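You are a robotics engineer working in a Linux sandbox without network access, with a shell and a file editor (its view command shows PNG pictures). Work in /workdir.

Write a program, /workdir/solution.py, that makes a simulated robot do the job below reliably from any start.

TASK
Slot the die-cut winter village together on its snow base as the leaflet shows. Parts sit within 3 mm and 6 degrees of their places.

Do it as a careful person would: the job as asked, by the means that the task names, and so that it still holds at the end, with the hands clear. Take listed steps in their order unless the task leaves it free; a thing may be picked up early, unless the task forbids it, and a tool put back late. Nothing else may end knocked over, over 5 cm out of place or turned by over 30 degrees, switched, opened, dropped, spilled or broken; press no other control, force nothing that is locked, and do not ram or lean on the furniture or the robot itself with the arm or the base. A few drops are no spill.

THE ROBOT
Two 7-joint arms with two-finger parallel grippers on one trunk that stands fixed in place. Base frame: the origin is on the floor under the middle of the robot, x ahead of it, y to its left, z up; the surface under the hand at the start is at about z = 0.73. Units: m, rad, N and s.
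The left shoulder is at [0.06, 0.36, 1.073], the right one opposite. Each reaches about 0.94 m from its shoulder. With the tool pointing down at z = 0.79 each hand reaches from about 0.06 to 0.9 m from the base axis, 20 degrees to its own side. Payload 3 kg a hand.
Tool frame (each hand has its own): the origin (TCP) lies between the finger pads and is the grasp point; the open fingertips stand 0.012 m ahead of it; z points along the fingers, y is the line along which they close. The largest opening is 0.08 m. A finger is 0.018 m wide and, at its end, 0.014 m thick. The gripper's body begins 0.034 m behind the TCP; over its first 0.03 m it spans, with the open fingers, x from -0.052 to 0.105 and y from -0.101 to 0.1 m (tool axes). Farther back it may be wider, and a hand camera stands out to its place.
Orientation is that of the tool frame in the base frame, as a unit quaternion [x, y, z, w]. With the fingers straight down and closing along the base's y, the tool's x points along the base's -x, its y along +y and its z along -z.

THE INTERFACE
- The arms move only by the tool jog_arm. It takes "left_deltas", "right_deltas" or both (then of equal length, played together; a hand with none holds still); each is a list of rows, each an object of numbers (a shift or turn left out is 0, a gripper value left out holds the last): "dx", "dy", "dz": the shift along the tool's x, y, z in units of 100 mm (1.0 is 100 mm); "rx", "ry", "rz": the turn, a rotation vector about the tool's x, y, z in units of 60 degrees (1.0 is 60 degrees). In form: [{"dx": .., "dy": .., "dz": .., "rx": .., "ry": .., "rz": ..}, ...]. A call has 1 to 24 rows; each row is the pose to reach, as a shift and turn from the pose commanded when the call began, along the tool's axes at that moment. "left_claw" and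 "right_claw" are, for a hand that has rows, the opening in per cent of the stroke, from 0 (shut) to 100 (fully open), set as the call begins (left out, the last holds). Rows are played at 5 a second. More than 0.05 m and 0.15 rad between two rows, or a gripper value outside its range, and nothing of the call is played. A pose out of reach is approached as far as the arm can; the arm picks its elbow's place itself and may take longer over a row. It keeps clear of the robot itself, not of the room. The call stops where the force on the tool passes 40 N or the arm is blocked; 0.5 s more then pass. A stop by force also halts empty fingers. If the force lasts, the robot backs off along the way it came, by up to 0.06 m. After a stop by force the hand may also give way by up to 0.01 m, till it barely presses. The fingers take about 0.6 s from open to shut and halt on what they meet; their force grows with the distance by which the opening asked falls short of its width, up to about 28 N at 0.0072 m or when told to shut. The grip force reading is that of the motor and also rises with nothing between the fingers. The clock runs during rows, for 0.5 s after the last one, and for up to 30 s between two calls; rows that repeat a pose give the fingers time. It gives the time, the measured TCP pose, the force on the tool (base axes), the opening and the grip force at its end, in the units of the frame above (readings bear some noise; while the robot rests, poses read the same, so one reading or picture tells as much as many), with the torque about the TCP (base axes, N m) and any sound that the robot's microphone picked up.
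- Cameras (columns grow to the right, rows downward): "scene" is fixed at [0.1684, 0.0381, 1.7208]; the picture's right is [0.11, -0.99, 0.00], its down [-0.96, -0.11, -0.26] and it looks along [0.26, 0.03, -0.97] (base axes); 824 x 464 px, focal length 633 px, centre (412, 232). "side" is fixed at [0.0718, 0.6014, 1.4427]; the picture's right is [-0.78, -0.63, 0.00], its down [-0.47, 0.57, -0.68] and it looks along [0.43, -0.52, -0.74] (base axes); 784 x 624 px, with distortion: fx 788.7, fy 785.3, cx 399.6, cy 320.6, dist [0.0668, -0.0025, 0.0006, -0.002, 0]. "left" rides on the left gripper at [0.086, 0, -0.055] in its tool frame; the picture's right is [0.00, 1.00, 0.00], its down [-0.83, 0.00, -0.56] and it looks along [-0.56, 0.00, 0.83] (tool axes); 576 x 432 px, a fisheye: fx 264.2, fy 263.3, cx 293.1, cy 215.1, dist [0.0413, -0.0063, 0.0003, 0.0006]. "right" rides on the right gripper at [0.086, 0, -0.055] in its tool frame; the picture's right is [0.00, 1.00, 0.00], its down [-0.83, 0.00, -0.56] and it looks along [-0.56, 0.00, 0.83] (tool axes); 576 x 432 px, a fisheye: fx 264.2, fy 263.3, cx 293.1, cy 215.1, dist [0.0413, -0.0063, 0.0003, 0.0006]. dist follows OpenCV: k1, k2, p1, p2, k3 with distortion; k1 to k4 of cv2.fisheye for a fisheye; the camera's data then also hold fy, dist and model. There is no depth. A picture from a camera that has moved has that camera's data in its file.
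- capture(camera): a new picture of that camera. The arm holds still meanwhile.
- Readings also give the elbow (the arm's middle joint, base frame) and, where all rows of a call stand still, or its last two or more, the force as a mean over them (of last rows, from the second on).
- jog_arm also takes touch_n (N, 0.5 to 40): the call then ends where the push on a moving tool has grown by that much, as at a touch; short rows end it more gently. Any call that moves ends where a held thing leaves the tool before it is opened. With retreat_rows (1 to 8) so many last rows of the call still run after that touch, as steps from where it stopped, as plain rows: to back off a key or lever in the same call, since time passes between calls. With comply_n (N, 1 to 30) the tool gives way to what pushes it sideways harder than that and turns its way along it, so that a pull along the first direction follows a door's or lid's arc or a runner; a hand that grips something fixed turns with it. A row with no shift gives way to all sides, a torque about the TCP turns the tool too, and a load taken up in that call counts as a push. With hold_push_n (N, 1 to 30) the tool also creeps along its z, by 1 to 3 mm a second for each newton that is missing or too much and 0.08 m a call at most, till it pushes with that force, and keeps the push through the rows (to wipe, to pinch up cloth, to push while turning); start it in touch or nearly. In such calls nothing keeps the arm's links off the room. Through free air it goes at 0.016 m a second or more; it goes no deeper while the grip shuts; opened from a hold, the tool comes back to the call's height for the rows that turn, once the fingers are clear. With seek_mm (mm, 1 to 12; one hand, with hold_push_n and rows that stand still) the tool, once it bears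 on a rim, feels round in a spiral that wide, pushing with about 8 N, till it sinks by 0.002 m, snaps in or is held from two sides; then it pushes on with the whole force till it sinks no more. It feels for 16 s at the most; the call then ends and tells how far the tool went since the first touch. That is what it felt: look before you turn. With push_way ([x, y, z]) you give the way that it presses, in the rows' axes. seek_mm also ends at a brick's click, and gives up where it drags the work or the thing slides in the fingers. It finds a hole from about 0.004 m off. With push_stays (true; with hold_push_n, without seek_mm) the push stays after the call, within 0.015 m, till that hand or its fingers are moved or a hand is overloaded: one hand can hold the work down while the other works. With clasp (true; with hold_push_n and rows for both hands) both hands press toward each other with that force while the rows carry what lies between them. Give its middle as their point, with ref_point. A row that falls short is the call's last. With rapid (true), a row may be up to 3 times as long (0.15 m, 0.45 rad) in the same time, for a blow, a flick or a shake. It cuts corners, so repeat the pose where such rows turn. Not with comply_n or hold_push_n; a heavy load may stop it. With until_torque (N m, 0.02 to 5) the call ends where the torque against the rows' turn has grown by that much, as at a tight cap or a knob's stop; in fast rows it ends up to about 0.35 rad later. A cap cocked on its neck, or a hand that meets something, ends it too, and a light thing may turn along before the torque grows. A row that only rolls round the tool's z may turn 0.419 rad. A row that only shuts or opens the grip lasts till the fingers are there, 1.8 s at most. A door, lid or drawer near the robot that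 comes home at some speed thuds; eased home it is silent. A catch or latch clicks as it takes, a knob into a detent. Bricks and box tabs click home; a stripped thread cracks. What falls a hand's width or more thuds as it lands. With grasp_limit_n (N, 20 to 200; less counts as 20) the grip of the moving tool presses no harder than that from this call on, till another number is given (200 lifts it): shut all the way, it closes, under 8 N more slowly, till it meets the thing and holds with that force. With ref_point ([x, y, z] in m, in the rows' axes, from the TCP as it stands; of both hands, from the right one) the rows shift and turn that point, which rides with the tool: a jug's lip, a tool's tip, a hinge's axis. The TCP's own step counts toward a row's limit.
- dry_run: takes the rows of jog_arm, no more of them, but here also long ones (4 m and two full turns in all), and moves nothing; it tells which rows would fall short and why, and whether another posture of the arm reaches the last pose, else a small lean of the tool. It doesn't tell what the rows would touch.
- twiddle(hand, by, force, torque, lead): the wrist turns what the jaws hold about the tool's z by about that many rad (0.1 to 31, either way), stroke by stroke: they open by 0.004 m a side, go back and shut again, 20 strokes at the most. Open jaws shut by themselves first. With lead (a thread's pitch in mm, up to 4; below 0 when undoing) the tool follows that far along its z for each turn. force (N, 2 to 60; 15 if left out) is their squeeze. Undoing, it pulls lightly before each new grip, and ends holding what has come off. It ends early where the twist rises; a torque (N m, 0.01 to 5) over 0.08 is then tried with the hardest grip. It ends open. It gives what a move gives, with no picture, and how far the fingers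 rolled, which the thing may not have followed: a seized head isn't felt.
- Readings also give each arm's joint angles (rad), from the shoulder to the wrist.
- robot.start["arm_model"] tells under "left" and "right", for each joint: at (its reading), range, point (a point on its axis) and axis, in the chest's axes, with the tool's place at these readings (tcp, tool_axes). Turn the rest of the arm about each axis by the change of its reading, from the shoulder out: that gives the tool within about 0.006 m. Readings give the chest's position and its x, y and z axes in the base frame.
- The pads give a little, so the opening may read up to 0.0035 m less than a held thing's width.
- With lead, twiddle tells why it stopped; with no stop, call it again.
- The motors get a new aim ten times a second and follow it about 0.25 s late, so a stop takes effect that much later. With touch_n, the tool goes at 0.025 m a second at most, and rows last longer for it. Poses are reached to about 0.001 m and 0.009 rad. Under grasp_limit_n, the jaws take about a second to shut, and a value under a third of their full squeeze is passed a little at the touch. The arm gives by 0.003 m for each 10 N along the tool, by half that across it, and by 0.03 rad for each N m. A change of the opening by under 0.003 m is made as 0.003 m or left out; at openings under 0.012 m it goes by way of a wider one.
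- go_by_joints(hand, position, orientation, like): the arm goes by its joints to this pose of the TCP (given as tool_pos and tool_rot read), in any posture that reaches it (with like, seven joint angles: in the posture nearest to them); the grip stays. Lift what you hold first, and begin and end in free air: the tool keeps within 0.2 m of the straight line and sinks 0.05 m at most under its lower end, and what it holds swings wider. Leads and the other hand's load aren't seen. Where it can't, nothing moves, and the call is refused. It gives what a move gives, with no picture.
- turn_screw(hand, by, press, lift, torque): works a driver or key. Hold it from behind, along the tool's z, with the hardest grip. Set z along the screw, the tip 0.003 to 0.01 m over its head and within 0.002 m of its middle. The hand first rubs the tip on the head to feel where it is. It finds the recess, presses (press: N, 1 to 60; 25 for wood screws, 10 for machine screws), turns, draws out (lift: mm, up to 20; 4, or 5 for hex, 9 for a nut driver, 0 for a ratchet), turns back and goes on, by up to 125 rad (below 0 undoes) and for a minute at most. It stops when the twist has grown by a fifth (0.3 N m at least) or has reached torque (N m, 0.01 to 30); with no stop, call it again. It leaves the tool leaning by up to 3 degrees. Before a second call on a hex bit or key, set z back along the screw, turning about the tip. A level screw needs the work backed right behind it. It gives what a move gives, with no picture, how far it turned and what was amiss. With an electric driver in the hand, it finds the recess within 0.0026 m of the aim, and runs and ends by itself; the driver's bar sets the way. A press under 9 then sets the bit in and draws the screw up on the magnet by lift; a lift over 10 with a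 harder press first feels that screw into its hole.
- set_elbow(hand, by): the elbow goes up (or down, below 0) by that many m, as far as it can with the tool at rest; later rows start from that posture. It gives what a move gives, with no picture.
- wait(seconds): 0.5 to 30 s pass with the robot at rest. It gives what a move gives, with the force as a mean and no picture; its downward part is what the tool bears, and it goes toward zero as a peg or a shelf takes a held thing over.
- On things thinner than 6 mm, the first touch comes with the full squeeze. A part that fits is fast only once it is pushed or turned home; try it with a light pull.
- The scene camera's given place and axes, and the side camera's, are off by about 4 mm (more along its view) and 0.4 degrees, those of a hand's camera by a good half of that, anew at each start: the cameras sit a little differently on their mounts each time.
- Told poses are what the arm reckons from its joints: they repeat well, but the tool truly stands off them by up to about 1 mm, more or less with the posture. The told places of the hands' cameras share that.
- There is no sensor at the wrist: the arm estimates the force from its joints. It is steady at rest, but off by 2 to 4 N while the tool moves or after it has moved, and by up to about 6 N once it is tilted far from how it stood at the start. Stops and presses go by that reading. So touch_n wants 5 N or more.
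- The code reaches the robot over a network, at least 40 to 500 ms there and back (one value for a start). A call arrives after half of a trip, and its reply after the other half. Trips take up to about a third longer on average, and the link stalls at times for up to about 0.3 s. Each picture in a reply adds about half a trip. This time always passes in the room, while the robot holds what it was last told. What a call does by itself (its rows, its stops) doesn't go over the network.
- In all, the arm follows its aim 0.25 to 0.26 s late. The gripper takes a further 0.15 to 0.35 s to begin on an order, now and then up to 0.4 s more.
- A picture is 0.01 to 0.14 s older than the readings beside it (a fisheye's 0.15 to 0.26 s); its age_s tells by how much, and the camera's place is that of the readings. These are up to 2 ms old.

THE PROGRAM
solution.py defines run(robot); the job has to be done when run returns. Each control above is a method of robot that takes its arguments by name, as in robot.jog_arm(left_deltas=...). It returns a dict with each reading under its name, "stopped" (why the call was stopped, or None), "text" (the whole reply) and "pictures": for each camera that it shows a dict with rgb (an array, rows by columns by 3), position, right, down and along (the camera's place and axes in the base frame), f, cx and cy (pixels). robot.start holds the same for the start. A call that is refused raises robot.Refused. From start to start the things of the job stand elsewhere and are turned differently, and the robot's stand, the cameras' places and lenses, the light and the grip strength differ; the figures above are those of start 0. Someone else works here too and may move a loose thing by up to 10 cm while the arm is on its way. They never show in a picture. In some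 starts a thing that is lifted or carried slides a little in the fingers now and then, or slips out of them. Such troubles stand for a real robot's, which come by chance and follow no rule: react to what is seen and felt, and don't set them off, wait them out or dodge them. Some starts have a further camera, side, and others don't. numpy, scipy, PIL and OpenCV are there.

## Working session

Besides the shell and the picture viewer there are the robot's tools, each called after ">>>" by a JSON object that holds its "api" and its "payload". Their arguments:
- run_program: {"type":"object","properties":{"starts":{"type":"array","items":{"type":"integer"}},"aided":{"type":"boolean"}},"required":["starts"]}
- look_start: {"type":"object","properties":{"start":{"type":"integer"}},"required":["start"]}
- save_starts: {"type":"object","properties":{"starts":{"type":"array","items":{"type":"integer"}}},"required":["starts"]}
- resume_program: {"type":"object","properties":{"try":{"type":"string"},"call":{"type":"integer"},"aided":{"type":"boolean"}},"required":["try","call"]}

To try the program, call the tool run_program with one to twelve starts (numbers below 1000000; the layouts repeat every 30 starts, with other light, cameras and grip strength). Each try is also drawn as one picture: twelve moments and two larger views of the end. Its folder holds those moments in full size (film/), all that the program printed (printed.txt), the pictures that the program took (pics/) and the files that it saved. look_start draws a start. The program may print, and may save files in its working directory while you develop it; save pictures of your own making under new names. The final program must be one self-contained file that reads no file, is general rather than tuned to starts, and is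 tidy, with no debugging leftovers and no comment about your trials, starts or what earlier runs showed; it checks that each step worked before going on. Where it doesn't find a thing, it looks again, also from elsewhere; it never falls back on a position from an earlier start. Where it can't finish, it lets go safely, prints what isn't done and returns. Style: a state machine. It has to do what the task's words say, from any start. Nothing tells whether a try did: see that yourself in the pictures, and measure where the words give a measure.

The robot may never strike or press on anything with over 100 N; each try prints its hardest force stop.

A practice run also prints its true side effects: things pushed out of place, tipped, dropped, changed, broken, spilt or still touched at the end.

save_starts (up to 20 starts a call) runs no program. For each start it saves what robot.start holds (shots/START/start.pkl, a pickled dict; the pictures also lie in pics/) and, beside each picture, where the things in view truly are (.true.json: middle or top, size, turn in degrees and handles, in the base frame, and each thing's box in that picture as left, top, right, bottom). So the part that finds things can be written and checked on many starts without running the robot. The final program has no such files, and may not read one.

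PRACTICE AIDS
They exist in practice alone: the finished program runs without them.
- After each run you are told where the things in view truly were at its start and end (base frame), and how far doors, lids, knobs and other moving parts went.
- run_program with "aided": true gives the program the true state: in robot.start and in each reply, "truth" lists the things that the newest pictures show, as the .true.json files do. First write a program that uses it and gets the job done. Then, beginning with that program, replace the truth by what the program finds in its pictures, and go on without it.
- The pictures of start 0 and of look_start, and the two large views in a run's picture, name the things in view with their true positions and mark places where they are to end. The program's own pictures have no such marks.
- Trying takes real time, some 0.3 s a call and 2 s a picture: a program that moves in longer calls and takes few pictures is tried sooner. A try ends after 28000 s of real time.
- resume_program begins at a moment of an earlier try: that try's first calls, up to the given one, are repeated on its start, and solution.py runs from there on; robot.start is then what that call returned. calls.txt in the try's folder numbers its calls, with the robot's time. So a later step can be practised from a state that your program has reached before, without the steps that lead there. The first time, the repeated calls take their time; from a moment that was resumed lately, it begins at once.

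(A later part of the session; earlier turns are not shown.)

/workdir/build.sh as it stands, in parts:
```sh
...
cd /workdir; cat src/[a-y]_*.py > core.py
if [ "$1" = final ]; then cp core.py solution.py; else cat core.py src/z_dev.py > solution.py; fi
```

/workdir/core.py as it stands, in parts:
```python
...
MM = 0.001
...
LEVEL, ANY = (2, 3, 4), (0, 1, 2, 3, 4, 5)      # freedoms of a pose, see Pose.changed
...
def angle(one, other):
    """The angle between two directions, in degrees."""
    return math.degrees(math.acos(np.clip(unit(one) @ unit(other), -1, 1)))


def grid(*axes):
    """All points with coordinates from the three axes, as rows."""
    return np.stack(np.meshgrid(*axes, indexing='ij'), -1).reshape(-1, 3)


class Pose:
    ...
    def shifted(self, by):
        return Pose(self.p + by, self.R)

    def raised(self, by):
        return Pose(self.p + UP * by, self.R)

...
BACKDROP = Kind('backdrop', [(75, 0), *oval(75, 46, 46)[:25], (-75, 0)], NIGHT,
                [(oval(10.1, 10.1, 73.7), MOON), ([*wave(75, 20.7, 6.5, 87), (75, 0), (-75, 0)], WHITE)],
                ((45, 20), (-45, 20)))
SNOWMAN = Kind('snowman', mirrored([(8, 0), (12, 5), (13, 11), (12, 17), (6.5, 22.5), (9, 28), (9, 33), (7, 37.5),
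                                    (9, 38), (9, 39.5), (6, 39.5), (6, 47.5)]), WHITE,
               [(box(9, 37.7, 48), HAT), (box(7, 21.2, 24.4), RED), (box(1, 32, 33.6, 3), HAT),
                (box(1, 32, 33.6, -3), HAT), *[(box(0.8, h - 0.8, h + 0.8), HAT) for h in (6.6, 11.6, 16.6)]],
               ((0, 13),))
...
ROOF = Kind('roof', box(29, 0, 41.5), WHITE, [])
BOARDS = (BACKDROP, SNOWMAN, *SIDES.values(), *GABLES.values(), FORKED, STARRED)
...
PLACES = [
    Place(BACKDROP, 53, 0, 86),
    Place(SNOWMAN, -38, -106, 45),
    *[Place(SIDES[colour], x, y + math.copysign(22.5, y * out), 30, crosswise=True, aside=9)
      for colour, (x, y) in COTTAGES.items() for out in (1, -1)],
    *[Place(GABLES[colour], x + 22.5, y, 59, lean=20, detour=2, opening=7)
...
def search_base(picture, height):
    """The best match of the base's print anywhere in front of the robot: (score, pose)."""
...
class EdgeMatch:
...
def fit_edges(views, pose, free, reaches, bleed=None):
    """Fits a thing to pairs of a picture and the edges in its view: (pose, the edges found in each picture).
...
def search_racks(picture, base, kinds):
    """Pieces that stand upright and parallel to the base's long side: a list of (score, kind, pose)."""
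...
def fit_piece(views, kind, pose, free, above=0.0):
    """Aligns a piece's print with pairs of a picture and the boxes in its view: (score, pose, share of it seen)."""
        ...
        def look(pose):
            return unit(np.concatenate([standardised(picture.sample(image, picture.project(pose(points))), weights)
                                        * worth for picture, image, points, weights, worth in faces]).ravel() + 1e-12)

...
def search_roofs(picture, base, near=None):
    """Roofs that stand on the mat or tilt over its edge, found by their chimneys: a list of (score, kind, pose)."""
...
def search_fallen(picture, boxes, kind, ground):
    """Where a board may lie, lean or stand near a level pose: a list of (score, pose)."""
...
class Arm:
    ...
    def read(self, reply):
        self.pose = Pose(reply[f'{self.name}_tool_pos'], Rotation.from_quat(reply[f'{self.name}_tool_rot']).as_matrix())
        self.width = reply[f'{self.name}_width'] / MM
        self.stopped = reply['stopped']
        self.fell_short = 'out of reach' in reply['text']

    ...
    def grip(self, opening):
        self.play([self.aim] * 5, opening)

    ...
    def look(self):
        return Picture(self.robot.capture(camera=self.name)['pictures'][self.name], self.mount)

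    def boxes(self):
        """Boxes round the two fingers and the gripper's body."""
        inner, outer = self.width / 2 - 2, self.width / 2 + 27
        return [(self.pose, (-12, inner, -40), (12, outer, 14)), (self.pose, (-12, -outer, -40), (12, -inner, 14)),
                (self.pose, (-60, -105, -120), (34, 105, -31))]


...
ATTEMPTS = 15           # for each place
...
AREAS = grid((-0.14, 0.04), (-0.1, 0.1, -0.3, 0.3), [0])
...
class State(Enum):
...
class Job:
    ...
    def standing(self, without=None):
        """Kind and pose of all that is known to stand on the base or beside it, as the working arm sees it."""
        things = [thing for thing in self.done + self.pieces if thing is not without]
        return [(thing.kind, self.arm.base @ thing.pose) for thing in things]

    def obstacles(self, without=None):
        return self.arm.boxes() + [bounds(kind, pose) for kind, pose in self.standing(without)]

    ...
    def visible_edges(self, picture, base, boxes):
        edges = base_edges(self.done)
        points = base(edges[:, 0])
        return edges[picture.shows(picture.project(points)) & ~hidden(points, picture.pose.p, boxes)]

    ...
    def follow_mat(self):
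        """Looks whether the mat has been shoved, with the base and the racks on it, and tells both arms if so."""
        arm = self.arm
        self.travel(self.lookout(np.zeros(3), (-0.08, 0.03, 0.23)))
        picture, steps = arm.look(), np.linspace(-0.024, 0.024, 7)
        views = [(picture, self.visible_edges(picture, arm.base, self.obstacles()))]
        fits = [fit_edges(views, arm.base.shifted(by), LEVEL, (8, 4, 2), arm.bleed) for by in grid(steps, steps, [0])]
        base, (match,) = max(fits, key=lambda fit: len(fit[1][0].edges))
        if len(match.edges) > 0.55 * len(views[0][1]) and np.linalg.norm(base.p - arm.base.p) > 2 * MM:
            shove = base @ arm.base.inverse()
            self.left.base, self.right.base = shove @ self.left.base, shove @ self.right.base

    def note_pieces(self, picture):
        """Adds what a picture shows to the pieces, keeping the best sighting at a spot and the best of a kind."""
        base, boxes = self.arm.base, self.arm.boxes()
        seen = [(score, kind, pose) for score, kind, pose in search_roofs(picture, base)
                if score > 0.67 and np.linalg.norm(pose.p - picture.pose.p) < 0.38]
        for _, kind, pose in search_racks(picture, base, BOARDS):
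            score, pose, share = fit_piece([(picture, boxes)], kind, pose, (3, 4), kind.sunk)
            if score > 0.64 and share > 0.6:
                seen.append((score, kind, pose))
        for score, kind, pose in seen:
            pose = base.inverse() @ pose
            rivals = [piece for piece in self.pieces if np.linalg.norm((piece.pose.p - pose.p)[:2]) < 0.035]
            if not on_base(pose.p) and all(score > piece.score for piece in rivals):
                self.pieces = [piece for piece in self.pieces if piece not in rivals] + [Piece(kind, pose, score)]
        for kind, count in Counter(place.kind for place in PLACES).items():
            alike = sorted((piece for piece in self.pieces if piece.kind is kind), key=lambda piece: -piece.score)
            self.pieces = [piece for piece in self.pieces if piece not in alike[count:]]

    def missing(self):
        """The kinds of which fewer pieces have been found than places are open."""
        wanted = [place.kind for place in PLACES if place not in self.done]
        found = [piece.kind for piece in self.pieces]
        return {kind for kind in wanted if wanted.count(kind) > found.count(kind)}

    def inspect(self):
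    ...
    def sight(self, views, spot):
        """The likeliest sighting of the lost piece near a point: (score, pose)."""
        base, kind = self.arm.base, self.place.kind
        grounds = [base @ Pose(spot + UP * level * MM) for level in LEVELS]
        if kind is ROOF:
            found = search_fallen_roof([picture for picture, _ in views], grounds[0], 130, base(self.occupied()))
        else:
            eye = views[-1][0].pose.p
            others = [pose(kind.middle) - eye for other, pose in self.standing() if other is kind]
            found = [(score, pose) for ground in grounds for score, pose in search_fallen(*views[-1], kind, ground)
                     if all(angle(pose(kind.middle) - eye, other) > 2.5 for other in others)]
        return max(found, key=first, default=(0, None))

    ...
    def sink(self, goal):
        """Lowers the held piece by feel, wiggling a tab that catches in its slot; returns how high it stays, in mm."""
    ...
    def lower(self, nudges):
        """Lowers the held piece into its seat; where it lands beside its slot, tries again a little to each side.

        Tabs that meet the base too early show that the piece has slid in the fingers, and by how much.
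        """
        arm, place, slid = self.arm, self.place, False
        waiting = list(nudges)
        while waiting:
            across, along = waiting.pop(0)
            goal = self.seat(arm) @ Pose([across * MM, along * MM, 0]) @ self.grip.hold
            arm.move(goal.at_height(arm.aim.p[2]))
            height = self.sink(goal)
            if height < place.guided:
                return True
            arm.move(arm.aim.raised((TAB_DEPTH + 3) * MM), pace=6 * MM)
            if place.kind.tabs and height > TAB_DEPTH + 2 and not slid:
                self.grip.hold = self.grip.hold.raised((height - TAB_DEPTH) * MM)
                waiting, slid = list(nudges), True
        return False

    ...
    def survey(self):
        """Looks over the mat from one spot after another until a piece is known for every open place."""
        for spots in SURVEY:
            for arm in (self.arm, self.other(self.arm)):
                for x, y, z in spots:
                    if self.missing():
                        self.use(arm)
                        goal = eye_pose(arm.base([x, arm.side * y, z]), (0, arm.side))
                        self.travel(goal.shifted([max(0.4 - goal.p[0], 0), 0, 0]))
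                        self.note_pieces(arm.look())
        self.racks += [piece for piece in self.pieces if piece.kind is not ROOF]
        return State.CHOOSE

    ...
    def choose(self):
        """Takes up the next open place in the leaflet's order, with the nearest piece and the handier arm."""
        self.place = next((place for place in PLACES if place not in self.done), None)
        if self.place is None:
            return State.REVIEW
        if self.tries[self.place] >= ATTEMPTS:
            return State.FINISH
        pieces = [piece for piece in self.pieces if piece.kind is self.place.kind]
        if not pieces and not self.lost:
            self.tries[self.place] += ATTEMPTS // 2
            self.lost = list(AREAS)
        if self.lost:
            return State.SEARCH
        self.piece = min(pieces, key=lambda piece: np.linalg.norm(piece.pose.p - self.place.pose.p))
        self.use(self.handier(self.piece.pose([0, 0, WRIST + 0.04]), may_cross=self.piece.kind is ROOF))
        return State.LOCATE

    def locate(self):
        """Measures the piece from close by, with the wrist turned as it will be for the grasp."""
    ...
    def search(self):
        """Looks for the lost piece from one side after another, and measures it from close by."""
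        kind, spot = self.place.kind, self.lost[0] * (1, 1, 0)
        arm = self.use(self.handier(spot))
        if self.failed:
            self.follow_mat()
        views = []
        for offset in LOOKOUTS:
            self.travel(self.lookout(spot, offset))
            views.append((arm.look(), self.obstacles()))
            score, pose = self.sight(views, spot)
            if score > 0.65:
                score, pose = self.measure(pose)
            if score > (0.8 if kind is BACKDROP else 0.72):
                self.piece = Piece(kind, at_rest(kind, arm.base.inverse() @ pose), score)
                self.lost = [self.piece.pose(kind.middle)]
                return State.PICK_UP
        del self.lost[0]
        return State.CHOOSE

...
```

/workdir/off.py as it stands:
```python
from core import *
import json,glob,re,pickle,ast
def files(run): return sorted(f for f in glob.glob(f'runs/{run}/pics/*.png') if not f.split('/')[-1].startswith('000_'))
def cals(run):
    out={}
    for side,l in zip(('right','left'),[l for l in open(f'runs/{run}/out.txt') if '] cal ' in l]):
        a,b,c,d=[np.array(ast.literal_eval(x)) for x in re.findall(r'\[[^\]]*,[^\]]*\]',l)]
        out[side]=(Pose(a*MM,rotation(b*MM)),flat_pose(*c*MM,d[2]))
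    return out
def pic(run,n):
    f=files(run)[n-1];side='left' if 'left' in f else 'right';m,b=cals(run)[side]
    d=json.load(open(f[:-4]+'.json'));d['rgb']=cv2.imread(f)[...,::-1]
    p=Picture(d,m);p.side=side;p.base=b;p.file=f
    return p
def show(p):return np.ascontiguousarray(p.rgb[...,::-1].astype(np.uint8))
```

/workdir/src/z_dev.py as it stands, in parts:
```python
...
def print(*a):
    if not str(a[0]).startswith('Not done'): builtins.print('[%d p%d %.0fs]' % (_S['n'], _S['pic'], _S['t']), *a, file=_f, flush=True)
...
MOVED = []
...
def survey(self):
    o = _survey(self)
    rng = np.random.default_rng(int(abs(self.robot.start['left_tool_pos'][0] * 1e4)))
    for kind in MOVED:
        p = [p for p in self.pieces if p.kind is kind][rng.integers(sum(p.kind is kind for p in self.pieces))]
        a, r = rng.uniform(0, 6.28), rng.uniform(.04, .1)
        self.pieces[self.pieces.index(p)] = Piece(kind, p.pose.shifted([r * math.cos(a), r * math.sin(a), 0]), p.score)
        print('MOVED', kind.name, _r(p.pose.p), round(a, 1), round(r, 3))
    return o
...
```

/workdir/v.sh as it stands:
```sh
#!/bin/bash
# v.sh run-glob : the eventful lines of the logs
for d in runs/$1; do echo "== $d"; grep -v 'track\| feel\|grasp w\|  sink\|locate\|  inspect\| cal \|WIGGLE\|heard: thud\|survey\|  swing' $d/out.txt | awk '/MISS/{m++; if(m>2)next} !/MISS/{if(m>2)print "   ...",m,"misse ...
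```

>>> {"api": "run_program", "payload": {"starts": [6,9,19], "aided": true}}

```text
start 6: the program ran to its end; ended at 1607 s after 496 calls; force stops 0; side effects: none; picture: runs/026_start6/film.png
truly, at the start (base frame, m): night sky backdrop middle [0.61, 0.317, 0.798], turned -90.0 degrees; red cottage side middle [0.4, 0.36, 0.768], turned -90.0 degrees; red cottage gable middle [0.47, 0.274, 0.78], turned -90.0 degrees; red cottage side middle [0.4, -0.272, 0.768], turned -90.0 degrees; red cottage gable middle [0.61, -0.25, 0.78], turned -90.0 degrees; blue cottage side middle [0.4, 0.274, 0.768], turned -90.0 degrees; blue cottage gable middle [0.54, 0.36, 0.78], turned -90.0 degrees; blue cottage side middle [0.4, -0.142, 0.768], turned -90.0 degrees; blue cottage gable middle [0.47, -0.164, 0.78], turned -90.0 degrees; green forked fir half middle [0.47, 0.36, 0.78], turned -90.0 degrees; teal starred fir half middle [0.54, 0.274, 0.786], turned -90.0 degrees; green forked fir half middle [0.54, -0.164, 0.78], turned -90.0 degrees; teal starred fir half middle [0.61, -0.164, 0.786], turned -90.0 degrees; green forked fir half middle [0.47, -0.25, 0.78], turned -90.0 degrees; teal starred fir half middle [0.54, -0.25, 0.786], turned -90.0 degrees; board snowman middle [0.4, -0.207, 0.776], turned -90.0 degrees
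truly, at the end (base frame, m): night sky backdrop middle [0.588, 0.055, 0.8], turned -90.0 degrees; red cottage side middle [0.4, 0.36, 0.768], turned -90.0 degrees; red cottage gable middle [0.47, 0.274, 0.78], turned -90.0 degrees; red cottage side middle [0.4, -0.272, 0.768], turned -90.0 degrees; red cottage gable middle [0.61, -0.25, 0.78], turned -90.0 degrees; blue cottage side middle [0.4, 0.274, 0.768], turned -90.0 degrees; blue cottage gable middle [0.54, 0.36, 0.78], turned -90.0 degrees; blue cottage side middle [0.4, -0.142, 0.768], turned -90.0 degrees; blue cottage gable middle [0.47, -0.164, 0.78], turned -90.0 degrees; green forked fir half middle [0.47, 0.36, 0.78], turned -90.0 degrees; teal starred fir half middle [0.54, 0.274, 0.786], turned -90.0 degrees; green forked fir half middle [0.54, -0.164, 0.78], turned -90.0 degrees; teal starred fir half middle [0.61, -0.164, 0.786], turned -90.0 degrees; green forked fir half middle [0.47, -0.25, 0.78], turned -90.0 degrees; teal starred fir half middle [0.54, -0.25, 0.786], turned -90.0 degrees; board snowman middle [0.4, -0.207, 0.776], turned -90.0 degrees

start 9: the program ran to its end; ended at 1514 s after 680 calls; force stops 0; side effects: none; picture: runs/026_start9/film.png
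truly, at the start (base frame, m): night sky backdrop middle [0.56, 0.267, 0.798], turned -90.0 degrees; red cottage side middle [0.35, 0.31, 0.768], turned -90.0 degrees; red cottage gable middle [0.42, 0.224, 0.78], turned -90.0 degrees; red cottage side middle [0.35, -0.322, 0.768], turned -90.0 degrees; red cottage gable middle [0.56, -0.3, 0.78], turned -90.0 degrees; blue cottage side middle [0.35, 0.224, 0.768], turned -90.0 degrees; blue cottage gable middle [0.49, 0.31, 0.78], turned -90.0 degrees; blue cottage side middle [0.35, -0.192, 0.768], turned -90.0 degrees; blue cottage gable middle [0.42, -0.214, 0.78], turned -90.0 degrees; green forked fir half middle [0.42, 0.31, 0.78], turned -90.0 degrees; teal starred fir half middle [0.49, 0.224, 0.786], turned -90.0 degrees; green forked fir half middle [0.49, -0.214, 0.78], turned -90.0 degrees; teal starred fir half middle [0.56, -0.214, 0.786], turned -90.0 degrees; green forked fir half middle [0.42, -0.3, 0.78], turned -90.0 degrees; teal starred fir half middle [0.49, -0.3, 0.786], turned -90.0 degrees; board snowman middle [0.35, -0.257, 0.776], turned -90.0 degrees
truly, at the end (base frame, m): night sky backdrop middle [0.533, 0.005, 0.8], turned -91.0 degrees; red cottage side middle [0.485, 0.076, 0.77], turned -1.0 degrees; red cottage gable middle [0.507, 0.054, 0.782], turned -91.0 degrees; red cottage side middle [0.484, 0.031, 0.77], turned 179.0 degrees; red cottage gable middle [0.462, 0.054, 0.782], turned -91.0 degrees; blue cottage side middle [0.483, -0.02, 0.77], turned -1.0 degrees; blue cottage gable middle [0.461, -0.042, 0.782], turned -91.0 degrees; blue cottage side middle [0.483, -0.064, 0.77], turned 179.0 degrees; blue cottage gable middle [0.506, -0.043, 0.782], turned -90.0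 degrees; green forked fir half middle [0.507, 0.117, 0.782], turned -91.0 degrees; teal starred fir half middle [0.507, 0.117, 0.797], turned -1.0 degrees; green forked fir half middle [0.504, -0.106, 0.782], turned -91.0 degrees; teal starred fir half middle [0.504, -0.106, 0.797], turned 179.0 degrees; green forked fir half middle [0.447, 0.115, 0.782], turned -91.0 degrees; teal starred fir half middle [0.447, 0.115, 0.797], turned -1.0 degrees; board snowman middle [0.441, -0.099, 0.778], turned 89.0 degrees

start 19: the program ran to its end; ended at 1215 s after 544 calls; force stops 0; side effects: none; picture: runs/026_start19/film.png
truly, at the start (base frame, m): night sky backdrop middle [0.71, 0.267, 0.798], turned -90.0 degrees; red cottage side middle [0.5, 0.31, 0.768], turned -90.0 degrees; red cottage gable middle [0.57, 0.224, 0.78], turned -90.0 degrees; red cottage side middle [0.5, -0.322, 0.768], turned -90.0 degrees; red cottage gable middle [0.71, -0.3, 0.78], turned -90.0 degrees; blue cottage side middle [0.5, 0.224, 0.768], turned -90.0 degrees; blue cottage gable middle [0.64, 0.31, 0.78], turned -90.0 degrees; blue cottage side middle [0.5, -0.192, 0.768], turned -90.0 degrees; blue cottage gable middle [0.57, -0.214, 0.78], turned -90.0 degrees; green forked fir half middle [0.57, 0.31, 0.78], turned -90.0 degrees; teal starred fir half middle [0.64, 0.224, 0.786], turned -90.0 degrees; green forked fir half middle [0.64, -0.214, 0.78], turned -90.0 degrees; teal starred fir half middle [0.71, -0.214, 0.786], turned -90.0 degrees; green forked fir half middle [0.57, -0.3, 0.78], turned -90.0 degrees; teal starred fir half middle [0.64, -0.3, 0.786], turned -90.0 degrees; board snowman middle [0.5, -0.257, 0.776], turned -90.0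 degrees
truly, at the end (base frame, m): night sky backdrop middle [0.691, 0.005, 0.8], turned -90.0 degrees; red cottage side middle [0.639, 0.076, 0.77], turned 0.0 degrees; red cottage gable middle [0.661, 0.054, 0.782], turned -91.0 degrees; red cottage side middle [0.639, 0.031, 0.77], turned -180.0 degrees; red cottage gable middle [0.617, 0.054, 0.782], turned -90.0 degrees; blue cottage side middle [0.639, -0.02, 0.77], turned 0.0 degrees; blue cottage gable middle [0.616, -0.042, 0.782], turned -90.0 degrees; blue cottage side middle [0.639, -0.065, 0.77], turned 180.0 degrees; blue cottage gable middle [0.662, -0.042, 0.782], turned -90.0 degrees; green forked fir half middle [0.661, 0.118, 0.782], turned -90.0 degrees; teal starred fir half middle [0.661, 0.118, 0.797], turned 180.0 degrees; green forked fir half middle [0.661, -0.107, 0.782], turned -90.0 degrees; teal starred fir half middle [0.661, -0.107, 0.797], turned -180.0 degrees; green forked fir half middle [0.601, 0.114, 0.782], turned -90.0 degrees; teal starred fir half middle [0.601, 0.114, 0.797], turned -180.0 degrees; board snowman middle [0.597, -0.1, 0.778], turned 90.0 degrees
```

```bash
cd /workdir; ./v.sh '026_*' 170 48
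```

```text
== runs/026_start19
[0 p0 0s] drops {}
[48 p14 94s] MOVED snowman [-135.0, -261.9, -2.2] 3.4 0.074
[48 p14 94s] MOVED red gable [75.8, -305.1, -2.2] 2.6 0.073
[48 p14 94s] MOVED roof [-199.1, -151.6, -13.3] 4.2 0.056
[48 p14 94s] MOVED starred fir half [6.1, 218.6, -10.7] 0.8 0.064
[73 p18 139s] LOCATE: the snowman is not where it was
[85 p22 181s]   measure 0.5 [508.0, -256.0, 757.0] n [-1.0, -0.0, 0.03] up [0.03, -0.02, 1.0] err [7.9, 1.2, -23.7] -90.0 0
[95 p26 223s]   measure 0.27 [500.0, -165.0, 769.0] n [-0.1, 0.38, 0.92] up [-0.99, -0.08, -0.08] err [4.7, 92.2, -6.8] -90.0 0
[99 p27 234s]   sight 0.68 [0.39, -0.21, 0.8]
[105 p30 263s]   measure 0.16 [416.0, -203.0, 775.0] n [0.21, -0.66, -0.72] up [0.96, 0.3, 0.0] err [-87.6, 52.8, -1.4] -90.0 0
[115 p34 303s]   measure 0.92 [500.0, -256.0, 780.0] n [1.0, -0.0, 0.0] up [-0.0, 0.01, 1.0] err [0.1, 0.6, -0.4] -90.0 0
[115 p34 303s] PLAN snowman at (-38, -106) right span 3.0 hold [0.0, 0.0, 45.0] [0.0, -0.0, -1.0] lean 0 gap CARRY 
[168 p41 414s]   MISS [0.2, 0.3, 14.9]
[171 p41 419s]   MISS [-0.0, -0.4, 9.1]
   ... 4 misses
[268 p55 590s] LOCATE: the red gable is not where it was
[280 p59 616s]   measure 0.93 [710.0, -299.0, 784.0] n [-1.0, 0.0, -0.0] up [-0.0, -0.0, 1.0] err [0.3, 0.8, -0.0] -90.0 0
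[280 p59 616s] PLAN red gable at (-18.5, 48) right span 3.0 hold [0.0, 0.0, 58.0] [-0.0, -0.2, -1.0] lean 9 gap CARRY 
[347 p69 744s] LOCATE: the roof is not where it was
[352 p70 752s]   sight 0 None
[362 p74 763s]   measure 0.91 [437.0, -146.0, 770.0] n [-0.17, 0.98, -0.03] up [-0.01, 0.03, 1.0]
[362 p74 763s] PLAN roof at (4, -48) right span 3.0 hold [0.0, 0.0, 42.0] [0.0, -0.0, -1.0] lean 2 gap CARRY 
[445 p86 912s] LOCATE: the starred fir half is not where it was
[451 p87 918s]   sight 0.57 [0.66, 0.36, 0.77]
[455 p88 953s]   sight 0.66 [0.62, 0.21, 0.74]
[461 p91 989s]   measure 0.41 [597.0, 172.0, 740.0] n [-0.43, 0.47, 0.77] up [-0.63, -0.77, 0.12] err [-4.2, 58.1, -41.8] -90.0 0
[465 p92 1003s]   sight 0.54 [0.58, 0.33, 0.82]
[475 p96 1072s]   measure 0.78 [639.0, 225.0, 787.0] n [1.0, 0.0, -0.0] up [0.0, 0.01, 1.0] err [-0.7, 0.8, 0.8] -90.0 0
[475 p96 1072s] PLAN starred fir half at (26, 112) left span 3.0 hold [0.0, 0.0, 72.0] [0.0, -0.0, -1.0] lean 0 gap CARRY 
[544 p107 1215s] cpu 334
== runs/026_start6
[0 p0 0s] drops {}
[52 p15 97s] MOVED snowman [-135.2, -262.5, -2.2] 2.8 0.084
[52 p15 97s] MOVED red gable [-66.4, 219.8, -2.2] 4.9 0.097
[52 p15 97s] MOVED roof [-154.7, 68.5, -12.5] 2.5 0.05
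[52 p15 97s] MOVED starred fir half [4.9, 218.6, -10.7] 2.3 0.074
[77 p19 141s] LOCATE: the snowman is not where it was
[90 p23 184s]   measure 0.78 [326.0, -130.0, 795.0] n [-0.03, 0.92, -0.4] up [-0.99, 0.03, 0.15] err [-70.3, 76.9, 18.2] -90.0 0
[90 p23 184s] PLAN snowman at (-38, -106) left span 3.0 hold [0.0, 10.0, 20.0] [0.0, -1.0, -0.3] lean 24 gap 2.1 
[95 p23 203s] PICK_UP: the piece is not between the fingers
[112 p28 249s]   measure 0.51 [377.0, -284.0, 855.0] n [0.2, 0.71, 0.68] up [-0.97, 0.23, 0.05] err [-18.7, -78.0, 78.5] -90.0 0
[116 p29 259s]   sight 0.65 [0.37, -0.17, 0.84]
[120 p30 286s]   sight 0.69 [0.42, -0.28, 0.8]
[126 p33 316s]   measure 0.57 [379.0, -301.0, 846.0] n [0.02, 0.91, 0.42] up [-0.96, 0.14, -0.25] err [-17.1, -94.5, 71.2] -90.0 0
[130 p34 327s]   sight 0.73 [0.35, -0.15, 0.83]
[136 p37 356s]   measure 0.3 [340.0, -160.0, 857.0] n [-0.1, -0.99, 0.09] up [-0.97, 0.12, 0.19] err [-55.6, 46.4, 80.2] -90.0 0
[146 p41 393s]   measure 0.57 [320.0, -136.0, 774.0] n [-0.29, -0.94, -0.19] up [-0.91, 0.21, 0.36] err [-75.6, 70.5, -3.8] -90.0 0
[160 p46 438s]   measure 0.41 [342.0, -151.0, 850.0] n [-0.2, -0.86, -0.48] up [-0.98, 0.2, 0.05] err [-54.1, 55.1, 73.3] -90.0 0
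[164 p47 448s]   sight 0.66 [0.38, -0.16, 0.83]
[170 p50 475s]   measure -0.11 [366.0, -143.0, 841.0] n [0.9, 0.14, -0.41] up [-0.35, 0.78, -0.51] err [-32.6, 60.8, 67.6] -90.0 0
[174 p51 485s]   sight 0.69 [0.36, -0.17, 0.83]
[180 p54 511s]   measure 0.37 [338.0, -171.0, 853.0] n [-0.09, -0.99, 0.06] up [-0.95, 0.11, 0.3] err [-57.5, 35.3, 75.7] -90.0 0
[190 p58 547s]   measure -0.01 [473.0, 50.0, 824.0] n [-0.45, 0.88, 0.15] up [0.72, 0.26, 0.65] err [70.4, 255.6, 44.9] -90.0 0
[200 p62 583s]   measure 0.37 [496.0, 46.0, 844.0] n [0.93, -0.35, 0.13] up [0.04, 0.43, 0.9] err [95.6, 251.2, 64.6] -90.0 0
[215 p67 630s]   measure 0.74 [376.0, 124.0, 795.0] n [-0.95, 0.15, 0.28] up [-0.12, -0.99, 0.11] err [-23.2, 334.8, 18.2] -90.0 0
[215 p67 630s] PLAN snowman at (-38, -106) left span 3.0 hold [0.0, -12.0, 17.0] [0.0, 1.0, -0.0] lean 17 gap 6.0 
[220 p67 650s] PICK_UP: the piece is not between the fingers
[236 p72 692s]   measure 0.66 [379.0, 119.0, 785.0] n [0.14, 0.28, 0.95] up [-0.5, -0.8, 0.31] err [-19.2, 329.9, 7.9] -90.0 0
[240 p73 702s]   sight 0.69 [0.42, 0.17, 0.84]
[246 p76 728s]   measure 0.41 [439.0, 147.0, 858.0] n [-0.34, 0.85, 0.41] up [-0.19, -0.49, 0.85] err [40.2, 355.9, 78.6] -90.0 0
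[256 p80 764s]   measure 0.66 [376.0, 122.0, 782.0] n [0.8, -0.6, 0.03] up [-0.59, -0.76, 0.27] err [-21.5, 331.9, 4.5] -90.0 0
[266 p84 801s]   measure 0.72 [400.0, 129.0, 828.0] n [-0.89, 0.38, -0.25] up [-0.45, -0.8, 0.4] err [1.9, 339.1, 49.9] -90.0 0
[276 p88 840s]   measure 0.77 [406.0, 129.0, 842.0] n [0.91, -0.1, 0.39] up [-0.26, -0.89, 0.38] err [6.9, 340.0, 64.8] -90.0 0
[276 p88 840s] PLAN snowman at (-38, -106) left span 3.0 hold [0.0, 10.0, 20.0] [0.0, -1.0, -0.3] lean 25 gap 2.1 
[281 p88 858s] PICK_UP: the piece is not between the fingers
[297 p93 899s]   measure 0.64 [377.0, 120.0, 780.0] n [-0.68, 0.68, 0.28] up [-0.64, -0.74, 0.23] err [-20.4, 329.9, 2.7] -90.0 0
[301 p94 911s]   sight 0.71 [0.4, 0.15, 0.8]
[307 p97 943s]   measure 0.75 [376.0, 124.0, 792.0] n [0.9, -0.35, -0.26] up [-0.28, -0.92, 0.29] err [-23.2, 334.7, 14.8] -90.0 0
[307 p97 943s] PLAN snowman at (-38, -106) left span 3.0 hold [0.0, -13.0, 13.0] [0.0, 1.0, 0.3] lean 35 gap 6.4 
[312 p97 964s] PICK_UP: the piece is not between the fingers
[328 p102 1008s]   measure 0.69 [374.0, 123.0, 785.0] n [0.87, -0.44, 0.22] up [-0.47, -0.87, 0.14] err [-24.1, 333.2, 8.4] -90.0 0
[332 p103 1018s]   sight 0.69 [0.42, 0.17, 0.84]
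[338 p106 1049s]   measure 0.44 [433.0, 149.0, 867.0] n [-0.37, 0.91, 0.18] up [-0.46, -0.35, 0.82] err [34.5, 357.2, 87.5] -90.0 0
[342 p107 1060s]   sight 0.74 [0.4, 0.13, 0.78]
[348 p110 1090s]   measure 0.67 [382.0, 117.0, 785.0] n [-0.44, 0.42, 0.79] up [-0.52, -0.84, 0.16] err [-15.5, 327.6, 8.4] -90.0 0
[358 p114 1127s]   measure 0.73 [387.0, 114.0, 786.0] n [-0.85, 0.52, -0.1] up [-0.53, -0.83, 0.18] err [-11.2, 324.9, 9.6] -90.0 0
[358 p114 1127s] PLAN snowman at (-38, -106) left span 3.0 hold [0.0, 10.0, 20.0] [0.0, -1.0, -0.3] lean 7 gap 2.1 
[362 p114 1143s] PICK_UP: the fingers met something on their way to the piece
[378 p119 1186s]   measure 0.83 [376.0, 193.0, 877.0] n [-0.85, 0.51, -0.08] up [-0.47, -0.7, 0.53] err [-21.9, 403.0, 98.5] -90.0 0
== runs/026_start9
[0 p0 0s] drops {}
[48 p14 99s] MOVED snowman [-136.0, -261.9, -2.2] 6.1 0.074
[48 p14 99s] MOVED red gable [75.3, -304.4, -2.2] 0.8 0.082
[48 p14 99s] MOVED roof [-174.3, 99.0, -9.7] 5.3 0.095
[48 p14 99s] MOVED starred fir half [5.4, -304.6, -10.7] 2.3 0.071
[73 p18 146s] LOCATE: the snowman is not where it was
[79 p19 154s]   sight 0.7 [0.54, -0.35, 0.82]
[85 p22 188s]   measure 0.24 [526.0, -331.0, 809.0] n [0.91, 0.21, 0.36] up [-0.31, 0.93, 0.22] err [177.0, -78.3, 32.1] -90.0 0
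[95 p26 228s]   measure -0.08 [317.0, -241.0, 751.0] n [0.08, -0.86, 0.5] up [-0.78, 0.26, 0.57] err [-30.0, 14.9, -27.3] -90.0 0
[105 p30 270s]   measure 0.43 [354.0, -348.0, 812.0] n [-0.18, -0.9, -0.39] up [-0.98, 0.14, 0.12] err [8.6, -91.4, 35.7] -90.0 0
[109 p31 280s]   sight 0.71 [0.53, -0.27, 0.82]
[115 p34 311s]   measure 0.11 [520.0, -285.0, 807.0] n [-0.37, 0.9, -0.24] up [-0.62, -0.43, -0.66] err [173.0, -26.2, 34.1] -90.0 0
[125 p38 352s]   measure 0.74 [341.0, -253.0, 757.0] n [1.0, 0.01, 0.06] up [-0.06, 0.03, 1.0] err [-8.7, 4.3, -22.7] -90.0 0
[125 p38 352s] PLAN snowman at (-38, -106) left span 3.0 hold [0.0, 0.0, 45.0] [0.0, -0.0, -1.0] lean 4 gap CARRY 
[149 p40 408s]   MISS [0.2, -0.0, 9.3]
[149 p40 408s] ADJUST snowman at (-38, -106)
[155 p41 417s] CHECK: the snowman at (-38, -106) is not there
[168 p45 458s]   measure 0.98 [409.0, -102.0, 759.0] n [0.02, 0.09, 1.0] up [-1.0, 0.01, 0.02] err [-0.6, -1.0, 0.3] -90.0 90
[168 p45 458s] PLAN snowman at (-38, -106) left span 26.0 hold [10.0, 0.0, 11.0] [-1.0, 0.0, 0.0] lean 0 gap 11.0 
[174 p45 484s]   take left w 24.7 [0.5, 0.0, 0.0] F [-0.5, 0.1, 1.1] 0.98 err [0.7, -1.6, 0.8] -90.0 90
[187 p47 508s]   take right w 2.6 [-0.0, 0.2, 0.0] F [2.5, 1.4, -0.2] 0.96 err [-0.1, -1.0, 0.5] 0.0 45
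[198 p48 527s]   MISS [0.6, 0.2, 9.1]
[201 p48 532s]   MISS [-0.1, -0.1, 9.1]
   ... 15 misses
[241 p48 598s] INSERT: the snowman does not go in
[249 p48 615s] PUT_DOWN snowman at (-38, -106)
[253 p49 620s] SHOVED [-4.4, 0.8, 0.0]
[257 p50 627s]   sight 0.59 [0.26, 0.0, 0.77]
[261 p51 654s]   sight 0.73 [0.33, -0.09, 0.74]
[267 p54 685s]   measure 0.9 [333.0, -94.0, 776.0] n [1.0, 0.0, 0.02] up [-0.02, 0.01, 1.0] err [-1.3, 0.2, -3.7] 90.0 0
[267 p54 685s] PLAN snowman at (-38, -106) left span 3.0 hold [0.0, 0.0, 45.0] [0.0, -0.0, -1.0] lean 1 gap CARRY 
[408 p75 958s] LOCATE: the red gable is not where it was
[414 p76 966s]   sight 0 None
[424 p80 1001s]   measure 0.94 [551.0, -300.0, 783.0] n [-1.0, 0.01, 0.0] up [0.0, -0.0, 1.0] err [-0.7, -0.4, -0.9] -91.0 0
[424 p80 1001s] PLAN red gable at (-18.5, 48) right span 3.0 hold [0.0, 0.0, 58.0] [0.0, 0.2, -1.0] lean 9 gap CARRY 
[469 p86 1090s] LOCATE: the roof is not where it was
[474 p87 1097s]   sight 0 None
[484 p91 1108s]   measure 0.9 [308.0, 106.0, 768.0] n [-0.98, 0.18, -0.01] up [-0.02, -0.01, 1.0]
[484 p91 1108s] PLAN roof at (4, 48) left span 3.0 hold [0.0, 0.0, 42.0] [0.0, -0.0, -1.0] lean 1 gap CARRY 
[630 p113 1385s] LOCATE: the starred fir half is not where it was
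[642 p117 1430s]   measure 0.81 [481.0, -300.0, 787.0] n [1.0, -0.01, 0.0] up [-0.0, -0.01, 1.0] err [-0.8, -0.9, 0.8] -91.0 0
[642 p117 1430s] PLAN starred fir half at (-34, 108) right span 3.0 hold [0.0, 0.0, 72.0] [0.0, -0.0, -1.0] lean 0 gap CARRY 
[672 p122 1501s] ADJUST backdrop at (53, 0)
[680 p123 1514s] cpu 357
```

```bash
cd /workdir && python - <<'E'
import glob,re,ast,numpy as np,collections
S=collections.defaultdict(list);sk=[]
for f in sorted(glob.glob('runs/02*/out.txt')):
    kind=None
    for l in open(f):
        m=re.search(r'(?:locate|DROP \d+|PUT_DOWN) (.*?) at|LOCATE: the (.*) is not',l)
        if m: kind=(m[1] or m[2])
        m=re.search(r'measure (-?[\d.]+) (\[.*?\]) .* err (\[.*?\])',l)
        if m and kind:
            e=np.linalg.norm(ast.literal_eval(m[3]));k=kind.split()[0] if 'fir' in kind else kind.split()[-1]
            if float(m[1])>.62: S[k,'true' if e<6 else 'false'].append(float(m[1]))
        m=re.search(r' sink (\[.*?\])',l)
        if m: sk.append(ast.literal_eval(m[1])[2])
for k in sorted(S): print(k,sorted(S[k]))
print(np.percentile(sk,[0,.5,1,2,5,50,95,99,100]),sorted(sk)[:8],len(sk))
E
sed -n 1,12p t_fall.py
```

```text
('backdrop', 'true') [0.95, 0.96, 0.96, 0.97, 0.97]
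('forked', 'true') [0.86, 0.87, 0.87, 0.88, 0.88, 0.88, 0.89, 0.89, 0.9, 0.9, 0.9, 0.91, 0.92, 0.92]
('gable', 'true') [0.86, 0.88, 0.91, 0.93, 0.94, 0.94, 0.94, 0.94, 0.94, 0.94, 0.94, 0.94, 0.94, 0.95, 0.95, 0.95, 0.96, 0.96, 0.96, 0.96, 0.96, 0.96, 0.96, 0.96, 0.96, 0.96, 0.96, 0.96, 0.96, 0.96, 0.96, 0.96, 0.96, 0.96, 0.96, 0.96, 0.96, 0.96, 0.96, 0.96, 0.96, 0.96, 0.96, 0.96, 0.96, 0.97]
('side', 'true') [0.95, 0.95, 0.95, 0.96, 0.96, 0.96, 0.96, 0.96, 0.96, 0.96, 0.96, 0.96, 0.96, 0.96, 0.96, 0.96, 0.96, 0.96, 0.96, 0.96, 0.96, 0.96, 0.97, 0.97, 0.97, 0.97, 0.97, 0.97, 0.97, 0.97, 0.97]
('snowman', 'false') [0.64, 0.66, 0.66, 0.67, 0.67, 0.69, 0.69, 0.72, 0.72, 0.73, 0.74, 0.74, 0.75, 0.77, 0.78, 0.83, 0.97]
('snowman', 'true') [0.9, 0.92, 0.95, 0.96, 0.96, 0.96, 0.96, 0.97, 0.97, 0.97, 0.97, 0.97, 0.97, 0.97, 0.97, 0.98, 0.98, 0.98, 0.98, 0.98, 0.98, 0.98, 0.98, 0.98, 0.98, 0.98, 0.99, 0.99, 0.99]
('starred', 'false') [0.89]
('starred', 'true') [0.78, 0.81, 0.86, 0.9, 0.91, 0.91, 0.91, 0.93, 0.93, 0.93, 0.93, 0.93, 0.94]
[-2.8    -1.4845 -1.2    -0.946  -0.7    -0.2     8.225  10.2    10.4   ] [-2.8, -2.5, -1.6, -1.3, -1.2, -1.2, -1.2, -1.2] 478
from off import *
import time
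for run,kind,true,ns in (('016_start44',SNOWMAN,[.406,-.128,.756],range(20,32)),('016_start36',STARRED,[.581,-.245,.757],range(71,84)),('015_start2',SIDES['red'],[.476,.271,.767],range(23,35))):
    for n in ns:
        p=pic(run,n);uv=p.project(np.array(true));d=np.linalg.norm(p.pose.p-true)
        if p.shows(uv) and 50<uv[0]<520 and 20<uv[1]<300 and d<.3:
            t=time.time();r=search_fallen(p,[],kind,Pose([true[0]+.04,true[1]-.03,.7527]))
            print(run,n,round(time.time()-t,1),[(round(s,2),np.round((q(kind.middle)-true)*1000).tolist(),round(angle(q.R[:,0],UP))) for s,q in r[::2][:4]])
for k in BOARDS: 
    t=time.time();g=spare_grips(k);print(k.name,len(g),sum(x.span>3 for x in g),round(time.time()-t,1),end='; ')
```

```bash
cd /workdir && python - <<'E'
def sub(f,a,b):
    p='src/'+f; s=open(p).read(); assert s.count(a)==1,(f,a,s.count(a)); open(p,'w').write(s.replace(a,b))
sub('j_job.py','''        picture, steps = arm.look(), np.linspace(-0.024, 0.024, 7)
        views = [(picture, self.visible_edges(picture, arm.base, self.obstacles()))]
        fits = [fit_edges(views, arm.base.shifted(by), LEVEL, (8, 4, 2), arm.bleed) for by in grid(steps, steps, [0])]
        base, (match,) = max(fits, key=lambda fit: len(fit[1][0].edges))
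''','''        picture, steps = arm.look(), np.linspace(-0.024, 0.024, 7)
        views = [(picture, self.visible_edges(picture, arm.base, self.obstacles()))]
        guesses = [search_base(picture, arm.base.p[2])[1], *map(arm.base.shifted, grid(steps, steps, [0]))]
        fits = [fit_edges(views, guess, LEVEL, (8, 4, 2), arm.bleed) for guess in guesses]
        base, (match,) = max(fits, key=lambda fit: len(fit[1][0].edges))
''')
sub('j_job.py','''            eye = views[-1][0].pose.p
            others = [pose(kind.middle) - eye for other, pose in self.standing() if other is kind]
            found = [(score, pose) for ground in grounds for score, pose in search_fallen(*views[-1], kind, ground)
                     if all(angle(pose(kind.middle) - eye, other) > 2.5 for other in others)]
        return max''','''            picture, boxes = views[-1]
            found = [match for ground in grounds for match in search_fallen(picture, boxes, kind, ground)]
            found += [(score, pose) for score, _, pose in racked_boards(picture, self.arm.boxes(), base, [kind])]
            others = [pose(kind.middle) - picture.pose.p for other, pose in self.standing() if other is kind]
            found = [(score, pose) for score, pose in found
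                     if all(angle(pose(kind.middle) - picture.pose.p, other) > 2.5 for other in others)]
        return max''')
sub('j_job.py','''        base, boxes = self.arm.base, self.arm.boxes()
        seen = [(score, kind, pose) for score, kind, pose in search_roofs(picture, base)
                if score > 0.67 and np.linalg.norm(pose.p - picture.pose.p) < 0.38]
        for _, kind, pose in search_racks(picture, base, BOARDS):
            score, pose, share = fit_piece([(picture, boxes)], kind, pose, (3, 4), kind.sunk)
            if score > 0.64 and share > 0.6:
                seen.append((score, kind, pose))
        for score, kind, pose in seen:
''','''        base = self.arm.base
        roofs = [(score, kind, pose) for score, kind, pose in search_roofs(picture, base)
                 if score > 0.67 and np.linalg.norm(pose.p - picture.pose.p) < 0.38]
        for score, kind, pose in (*roofs, *racked_boards(picture, self.arm.boxes(), base, BOARDS)):
''')
s=open('src/e_pieces.py').read()
s+='''

def racked_boards(picture, boxes, base, kinds):
    """The boards of some kinds that a picture clearly shows in racks: (score, kind, pose) each."""
    for _, kind, pose in search_racks(picture, base, kinds):
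        score, pose, share = fit_piece([(picture, boxes)], kind, pose, (3, 4), kind.sunk)
        if score > 0.64 and share > 0.6:
            yield score, kind, pose
'''
open('src/e_pieces.py','w').write(s)
sub('j_job.py','''        if self.failed:
            self.follow_mat()
''','''        self.follow_mat()
''')
sub('j_job.py',"            if score > (0.8 if kind is BACKDROP else 0.72):","            if score > (0.86 if kind in (BACKDROP, SNOWMAN) else 0.72):     # these two have look-alikes in the snow")
sub('j_job.py','''        Tabs that meet the base too early show that the piece has slid in the fingers, and by how much.
''','''        Tabs that meet the base too early, or a seat that is not felt, show that the piece has slid in the fingers.
''')
sub('j_job.py','''            height = self.sink(goal)
            if height < place.guided:
                return True
''','''            height = self.sink(goal)
            while height < -2 and self.grip.hold.p[2] > 0.02:
                self.grip.hold, goal = self.grip.hold.raised(-4 * MM), goal.raised(-4 * MM)
                height = self.sink(goal)
            if height < place.guided:
                return True
''')
E
./build.sh final;  awk 'length>120{print FILENAME":"FNR": "length}' core.py; grep -n -B3 -A3 'sink.*-2\.[58]\]' runs/02*/out.txt | cut -c1-190 | head -20; sed -n '/\[378 /,$p' runs/026_start6/out.txt | grep -v 'measure\|sight' | cut -c1-150 | tail -22
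```

```text
runs/026_start9/out.txt-24-[125 p38 352s]   measure 0.74 [341.0, -253.0, 757.0] n [1.0, 0.01, 0.06] up [-0.06, 0.03, 1.0] err [-8.7, 4.3, -22.7] -90.0 0
runs/026_start9/out.txt-25-[125 p38 352s] PLAN snowman at (-38, -106) left span 3.0 hold [0.0, 0.0, 45.0] [0.0, -0.0, -1.0] lean 4 gap CARRY 
runs/026_start9/out.txt-26-[137 p39 384s]   track False [0.0, 0.0] 0.0 [(115, 272, 93, 22)]
runs/026_start9/out.txt:27:[139 p39 390s]   sink [-0.1, 0.0, -2.8]
runs/026_start9/out.txt-28-[145 p40 398s]   track False [0.0, 0.0] 0.0 [(113, 261, 92, 21)]
runs/026_start9/out.txt-29-[145 p40 398s]   inspect snowman at (-38, -106) (0.89,) [-0.0, 0.0, 9.3] [0.4, 0.3, -0.0] mid [0.1, -0.1, 9.3]
runs/026_start9/out.txt-30-[149 p40 408s]   feel True rest [0.2, -0.0, 11.8] F [-0.2, 1.1, -0.9] w 2.6
--
runs/026_start9/out.txt-77-[267 p54 685s]   measure 0.9 [333.0, -94.0, 776.0] n [1.0, 0.0, 0.02] up [-0.02, 0.01, 1.0] err [-1.3, 0.2, -3.7] 90.0 0
runs/026_start9/out.txt-78-[267 p54 685s] PLAN snowman at (-38, -106) left span 3.0 hold [0.0, 0.0, 45.0] [0.0, -0.0, -1.0] lean 1 gap CARRY 
runs/026_start9/out.txt-79-[279 p55 717s]   track True [-0.07, 0.04] -0.03 [(272, 272, 112, 160)]
runs/026_start9/out.txt:80:[281 p55 722s]   sink [-0.1, 0.1, -2.5]
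runs/026_start9/out.txt-81-[287 p56 730s]   track True [-0.22, 0.07] 0.06 [(259, 261, 110, 149)]
runs/026_start9/out.txt-82-[287 p56 730s]   inspect snowman at (-38, -106) (0.87,) [0.0, 0.4, 0.7] [0.3, 0.0, 0.0] mid [0.1, 0.3, 0.7]
runs/026_start9/out.txt-83-[291 p57 736s] locate red side at (4, 70.5) left GRASP (0.91, 1.0) moved [0.3, 0.3] yaw -0.2
[378 p119 1186s] PLAN snowman at (-38, -106) left span 3.0 hold [0.0, 10.0, 20.0] [0.0, -1.0, -0.3] lean 18 gap 2.1 
[383 p119 1204s] PICK_UP: the piece is not between the fingers
[496 p161 1607s] cpu 1059
```

```bash
cd /workdir && export OMP_NUM_THREADS=1 && python - <<'E'
from off import *
import time
for run,ns in (('026_start6',(20,25,29,30,34,38)),('026_start9',(19,23,27)),('026_start19',(19,23,27))):
    for n in ns:
        p=pic(run,n);t=time.time()
        print(run,n,p.side,np.round(p.pose.p,2),[(round(s,2),np.round(q(k.middle)*1000).tolist()) for s,k,q in racked_boards(p,[],p.base,[SNOWMAN])],round(time.time()-t,1))
for run in ('025_start49','025_start53'):
    for l in open(f'runs/{run}/out.txt'):
        if 'PLAN' in l:
            n=int(l.split()[1][1:])-4; p=pic(run,n);s,b=search_base(p,p.base.p[2]);print(n,round(s,2),np.round((b.p-p.base.p)*1000)[:2],end=' | ')
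E
```

```text
026_start6 20 left [ 0.36 -0.09  1.  ] [] 0.4
026_start6 25 right [ 0.36 -0.23  1.  ] [] 0.4
026_start6 29 right [ 0.4  -0.22  0.99] [] 0.4
026_start6 30 right [ 0.36 -0.32  0.98] [] 0.4
026_start6 34 right [ 0.36 -0.17  0.97] [] 0.4
026_start6 38 right [ 0.36 -0.11  0.98] [] 0.4
026_start9 19 right [ 0.36 -0.37  0.99] [] 0.4
026_start9 23 right [ 0.5  -0.36  0.98] [(0.86, [349.0, -257.0, 779.0])] 0.4
026_start9 27 right [ 0.42 -0.46  0.97] [] 0.3
026_start19 19 right [ 0.36 -0.38  1.  ] [(0.88, [501.0, -257.0, 780.0])] 0.4
026_start19 23 right [ 0.51 -0.37  0.99] [] 0.4
026_start19 27 right [ 0.43 -0.47  0.98] [] 0.3
36 0.3 [142. 298.] | 41 0.57 [-1. -0.] | 53 0.28 [  11. -102.] | 73 0.24 [ 123. -160.] | 78 0.33 [-307. -162.] | 83 0.33 [-307. -162.] | 88 0.33 [-307. -162.] | 16 0.56 [-0. -1.] | 23 0.46 [-2. -1.] | 28 0.64 [-0. -1.] | 33 0.68 [-2. -1.] | 38 0.68 [-2. -1.] | 43 0.68 [-2. -1.] | 48 0.68 [-2. -1.] | 57 0.42 [-0. -3.] | 62 0.68 [-2.  1.] | 80 0.37 [-89. 160.] | 85 0.66 [-2.  1.] | 
```

```bash
cd /workdir && python - <<'E'
def sub(f,a,b):
    p='src/'+f; s=open(p).read(); assert s.count(a)==1,(f,a,s.count(a)); open(p,'w').write(s.replace(a,b))
sub('j_job.py','''        pieces = [piece for piece in self.pieces if piece.kind is self.place.kind]
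        if not pieces and not self.lost:
            self.tries[self.place] += ATTEMPTS // 2
            self.lost = list(AREAS)
        if self.lost:
            return State.SEARCH
''','''        if self.lost:
            return State.SEARCH
        pieces = [piece for piece in self.pieces if piece.kind is self.place.kind]
        if not pieces:
            self.tries[self.place] += ATTEMPTS // 3
            return State.SURVEY
''')
sub('j_job.py','''        """Looks over the mat from one spot after another until a piece is known for every open place."""
''','''        """Looks over the mat from one spot after another until a piece is known for every open place.

        If the piece that is needed now does not stand anywhere, it has to be searched for all over.
        """
''')
sub('j_job.py','''        self.racks += [piece for piece in self.pieces if piece.kind is not ROOF]
''','''        self.racks += [piece for piece in self.pieces if piece.kind is not ROOF and piece not in self.racks]
        if self.place and all(piece.kind is not self.place.kind for piece in self.pieces):
            self.lost = list(AREAS)
''')
sub('j_job.py','''        for kind, count in Counter(place.kind for place in PLACES).items():
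            alike = sorted((piece for piece in self.pieces if piece.kind is kind), key=lambda piece: -piece.score)
            self.pieces = [piece for piece in self.pieces if piece not in alike[count:]]

    def missing(self):
        """The kinds of which fewer pieces have been found than places are open."""
        wanted = [place.kind for place in PLACES if place not in self.done]
        found = [piece.kind for piece in self.pieces]
        return {kind for kind in wanted if wanted.count(kind) > found.count(kind)}
''','''        for kind in (*BOARDS, ROOF):
            alike = sorted((piece for piece in self.pieces if piece.kind is kind), key=lambda piece: -piece.score)
            self.pieces = [piece for piece in self.pieces if piece not in alike[self.wanted()[kind]:]]

    def wanted(self):
        """How many places of each kind are open."""
        return Counter(place.kind for place in PLACES if place not in self.done)

    def missing(self):
        """How many pieces of each kind have yet to be found."""
        return self.wanted() - Counter(piece.kind for piece in self.pieces)
''')
sub('z_dev.py','''    for kind in MOVED:
''','''    while MOVED:
        kind = MOVED.pop(0)
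''')
E
./build.sh; echo "MOVED += [SNOWMAN, SIDES['blue'], ROOF, FORKED]" >> solution.py; python -c "import solution" && rm -f out.txt; awk 'length>120{print FILENAME":"FNR": "length}' core.py
```

```text
(no output)
```

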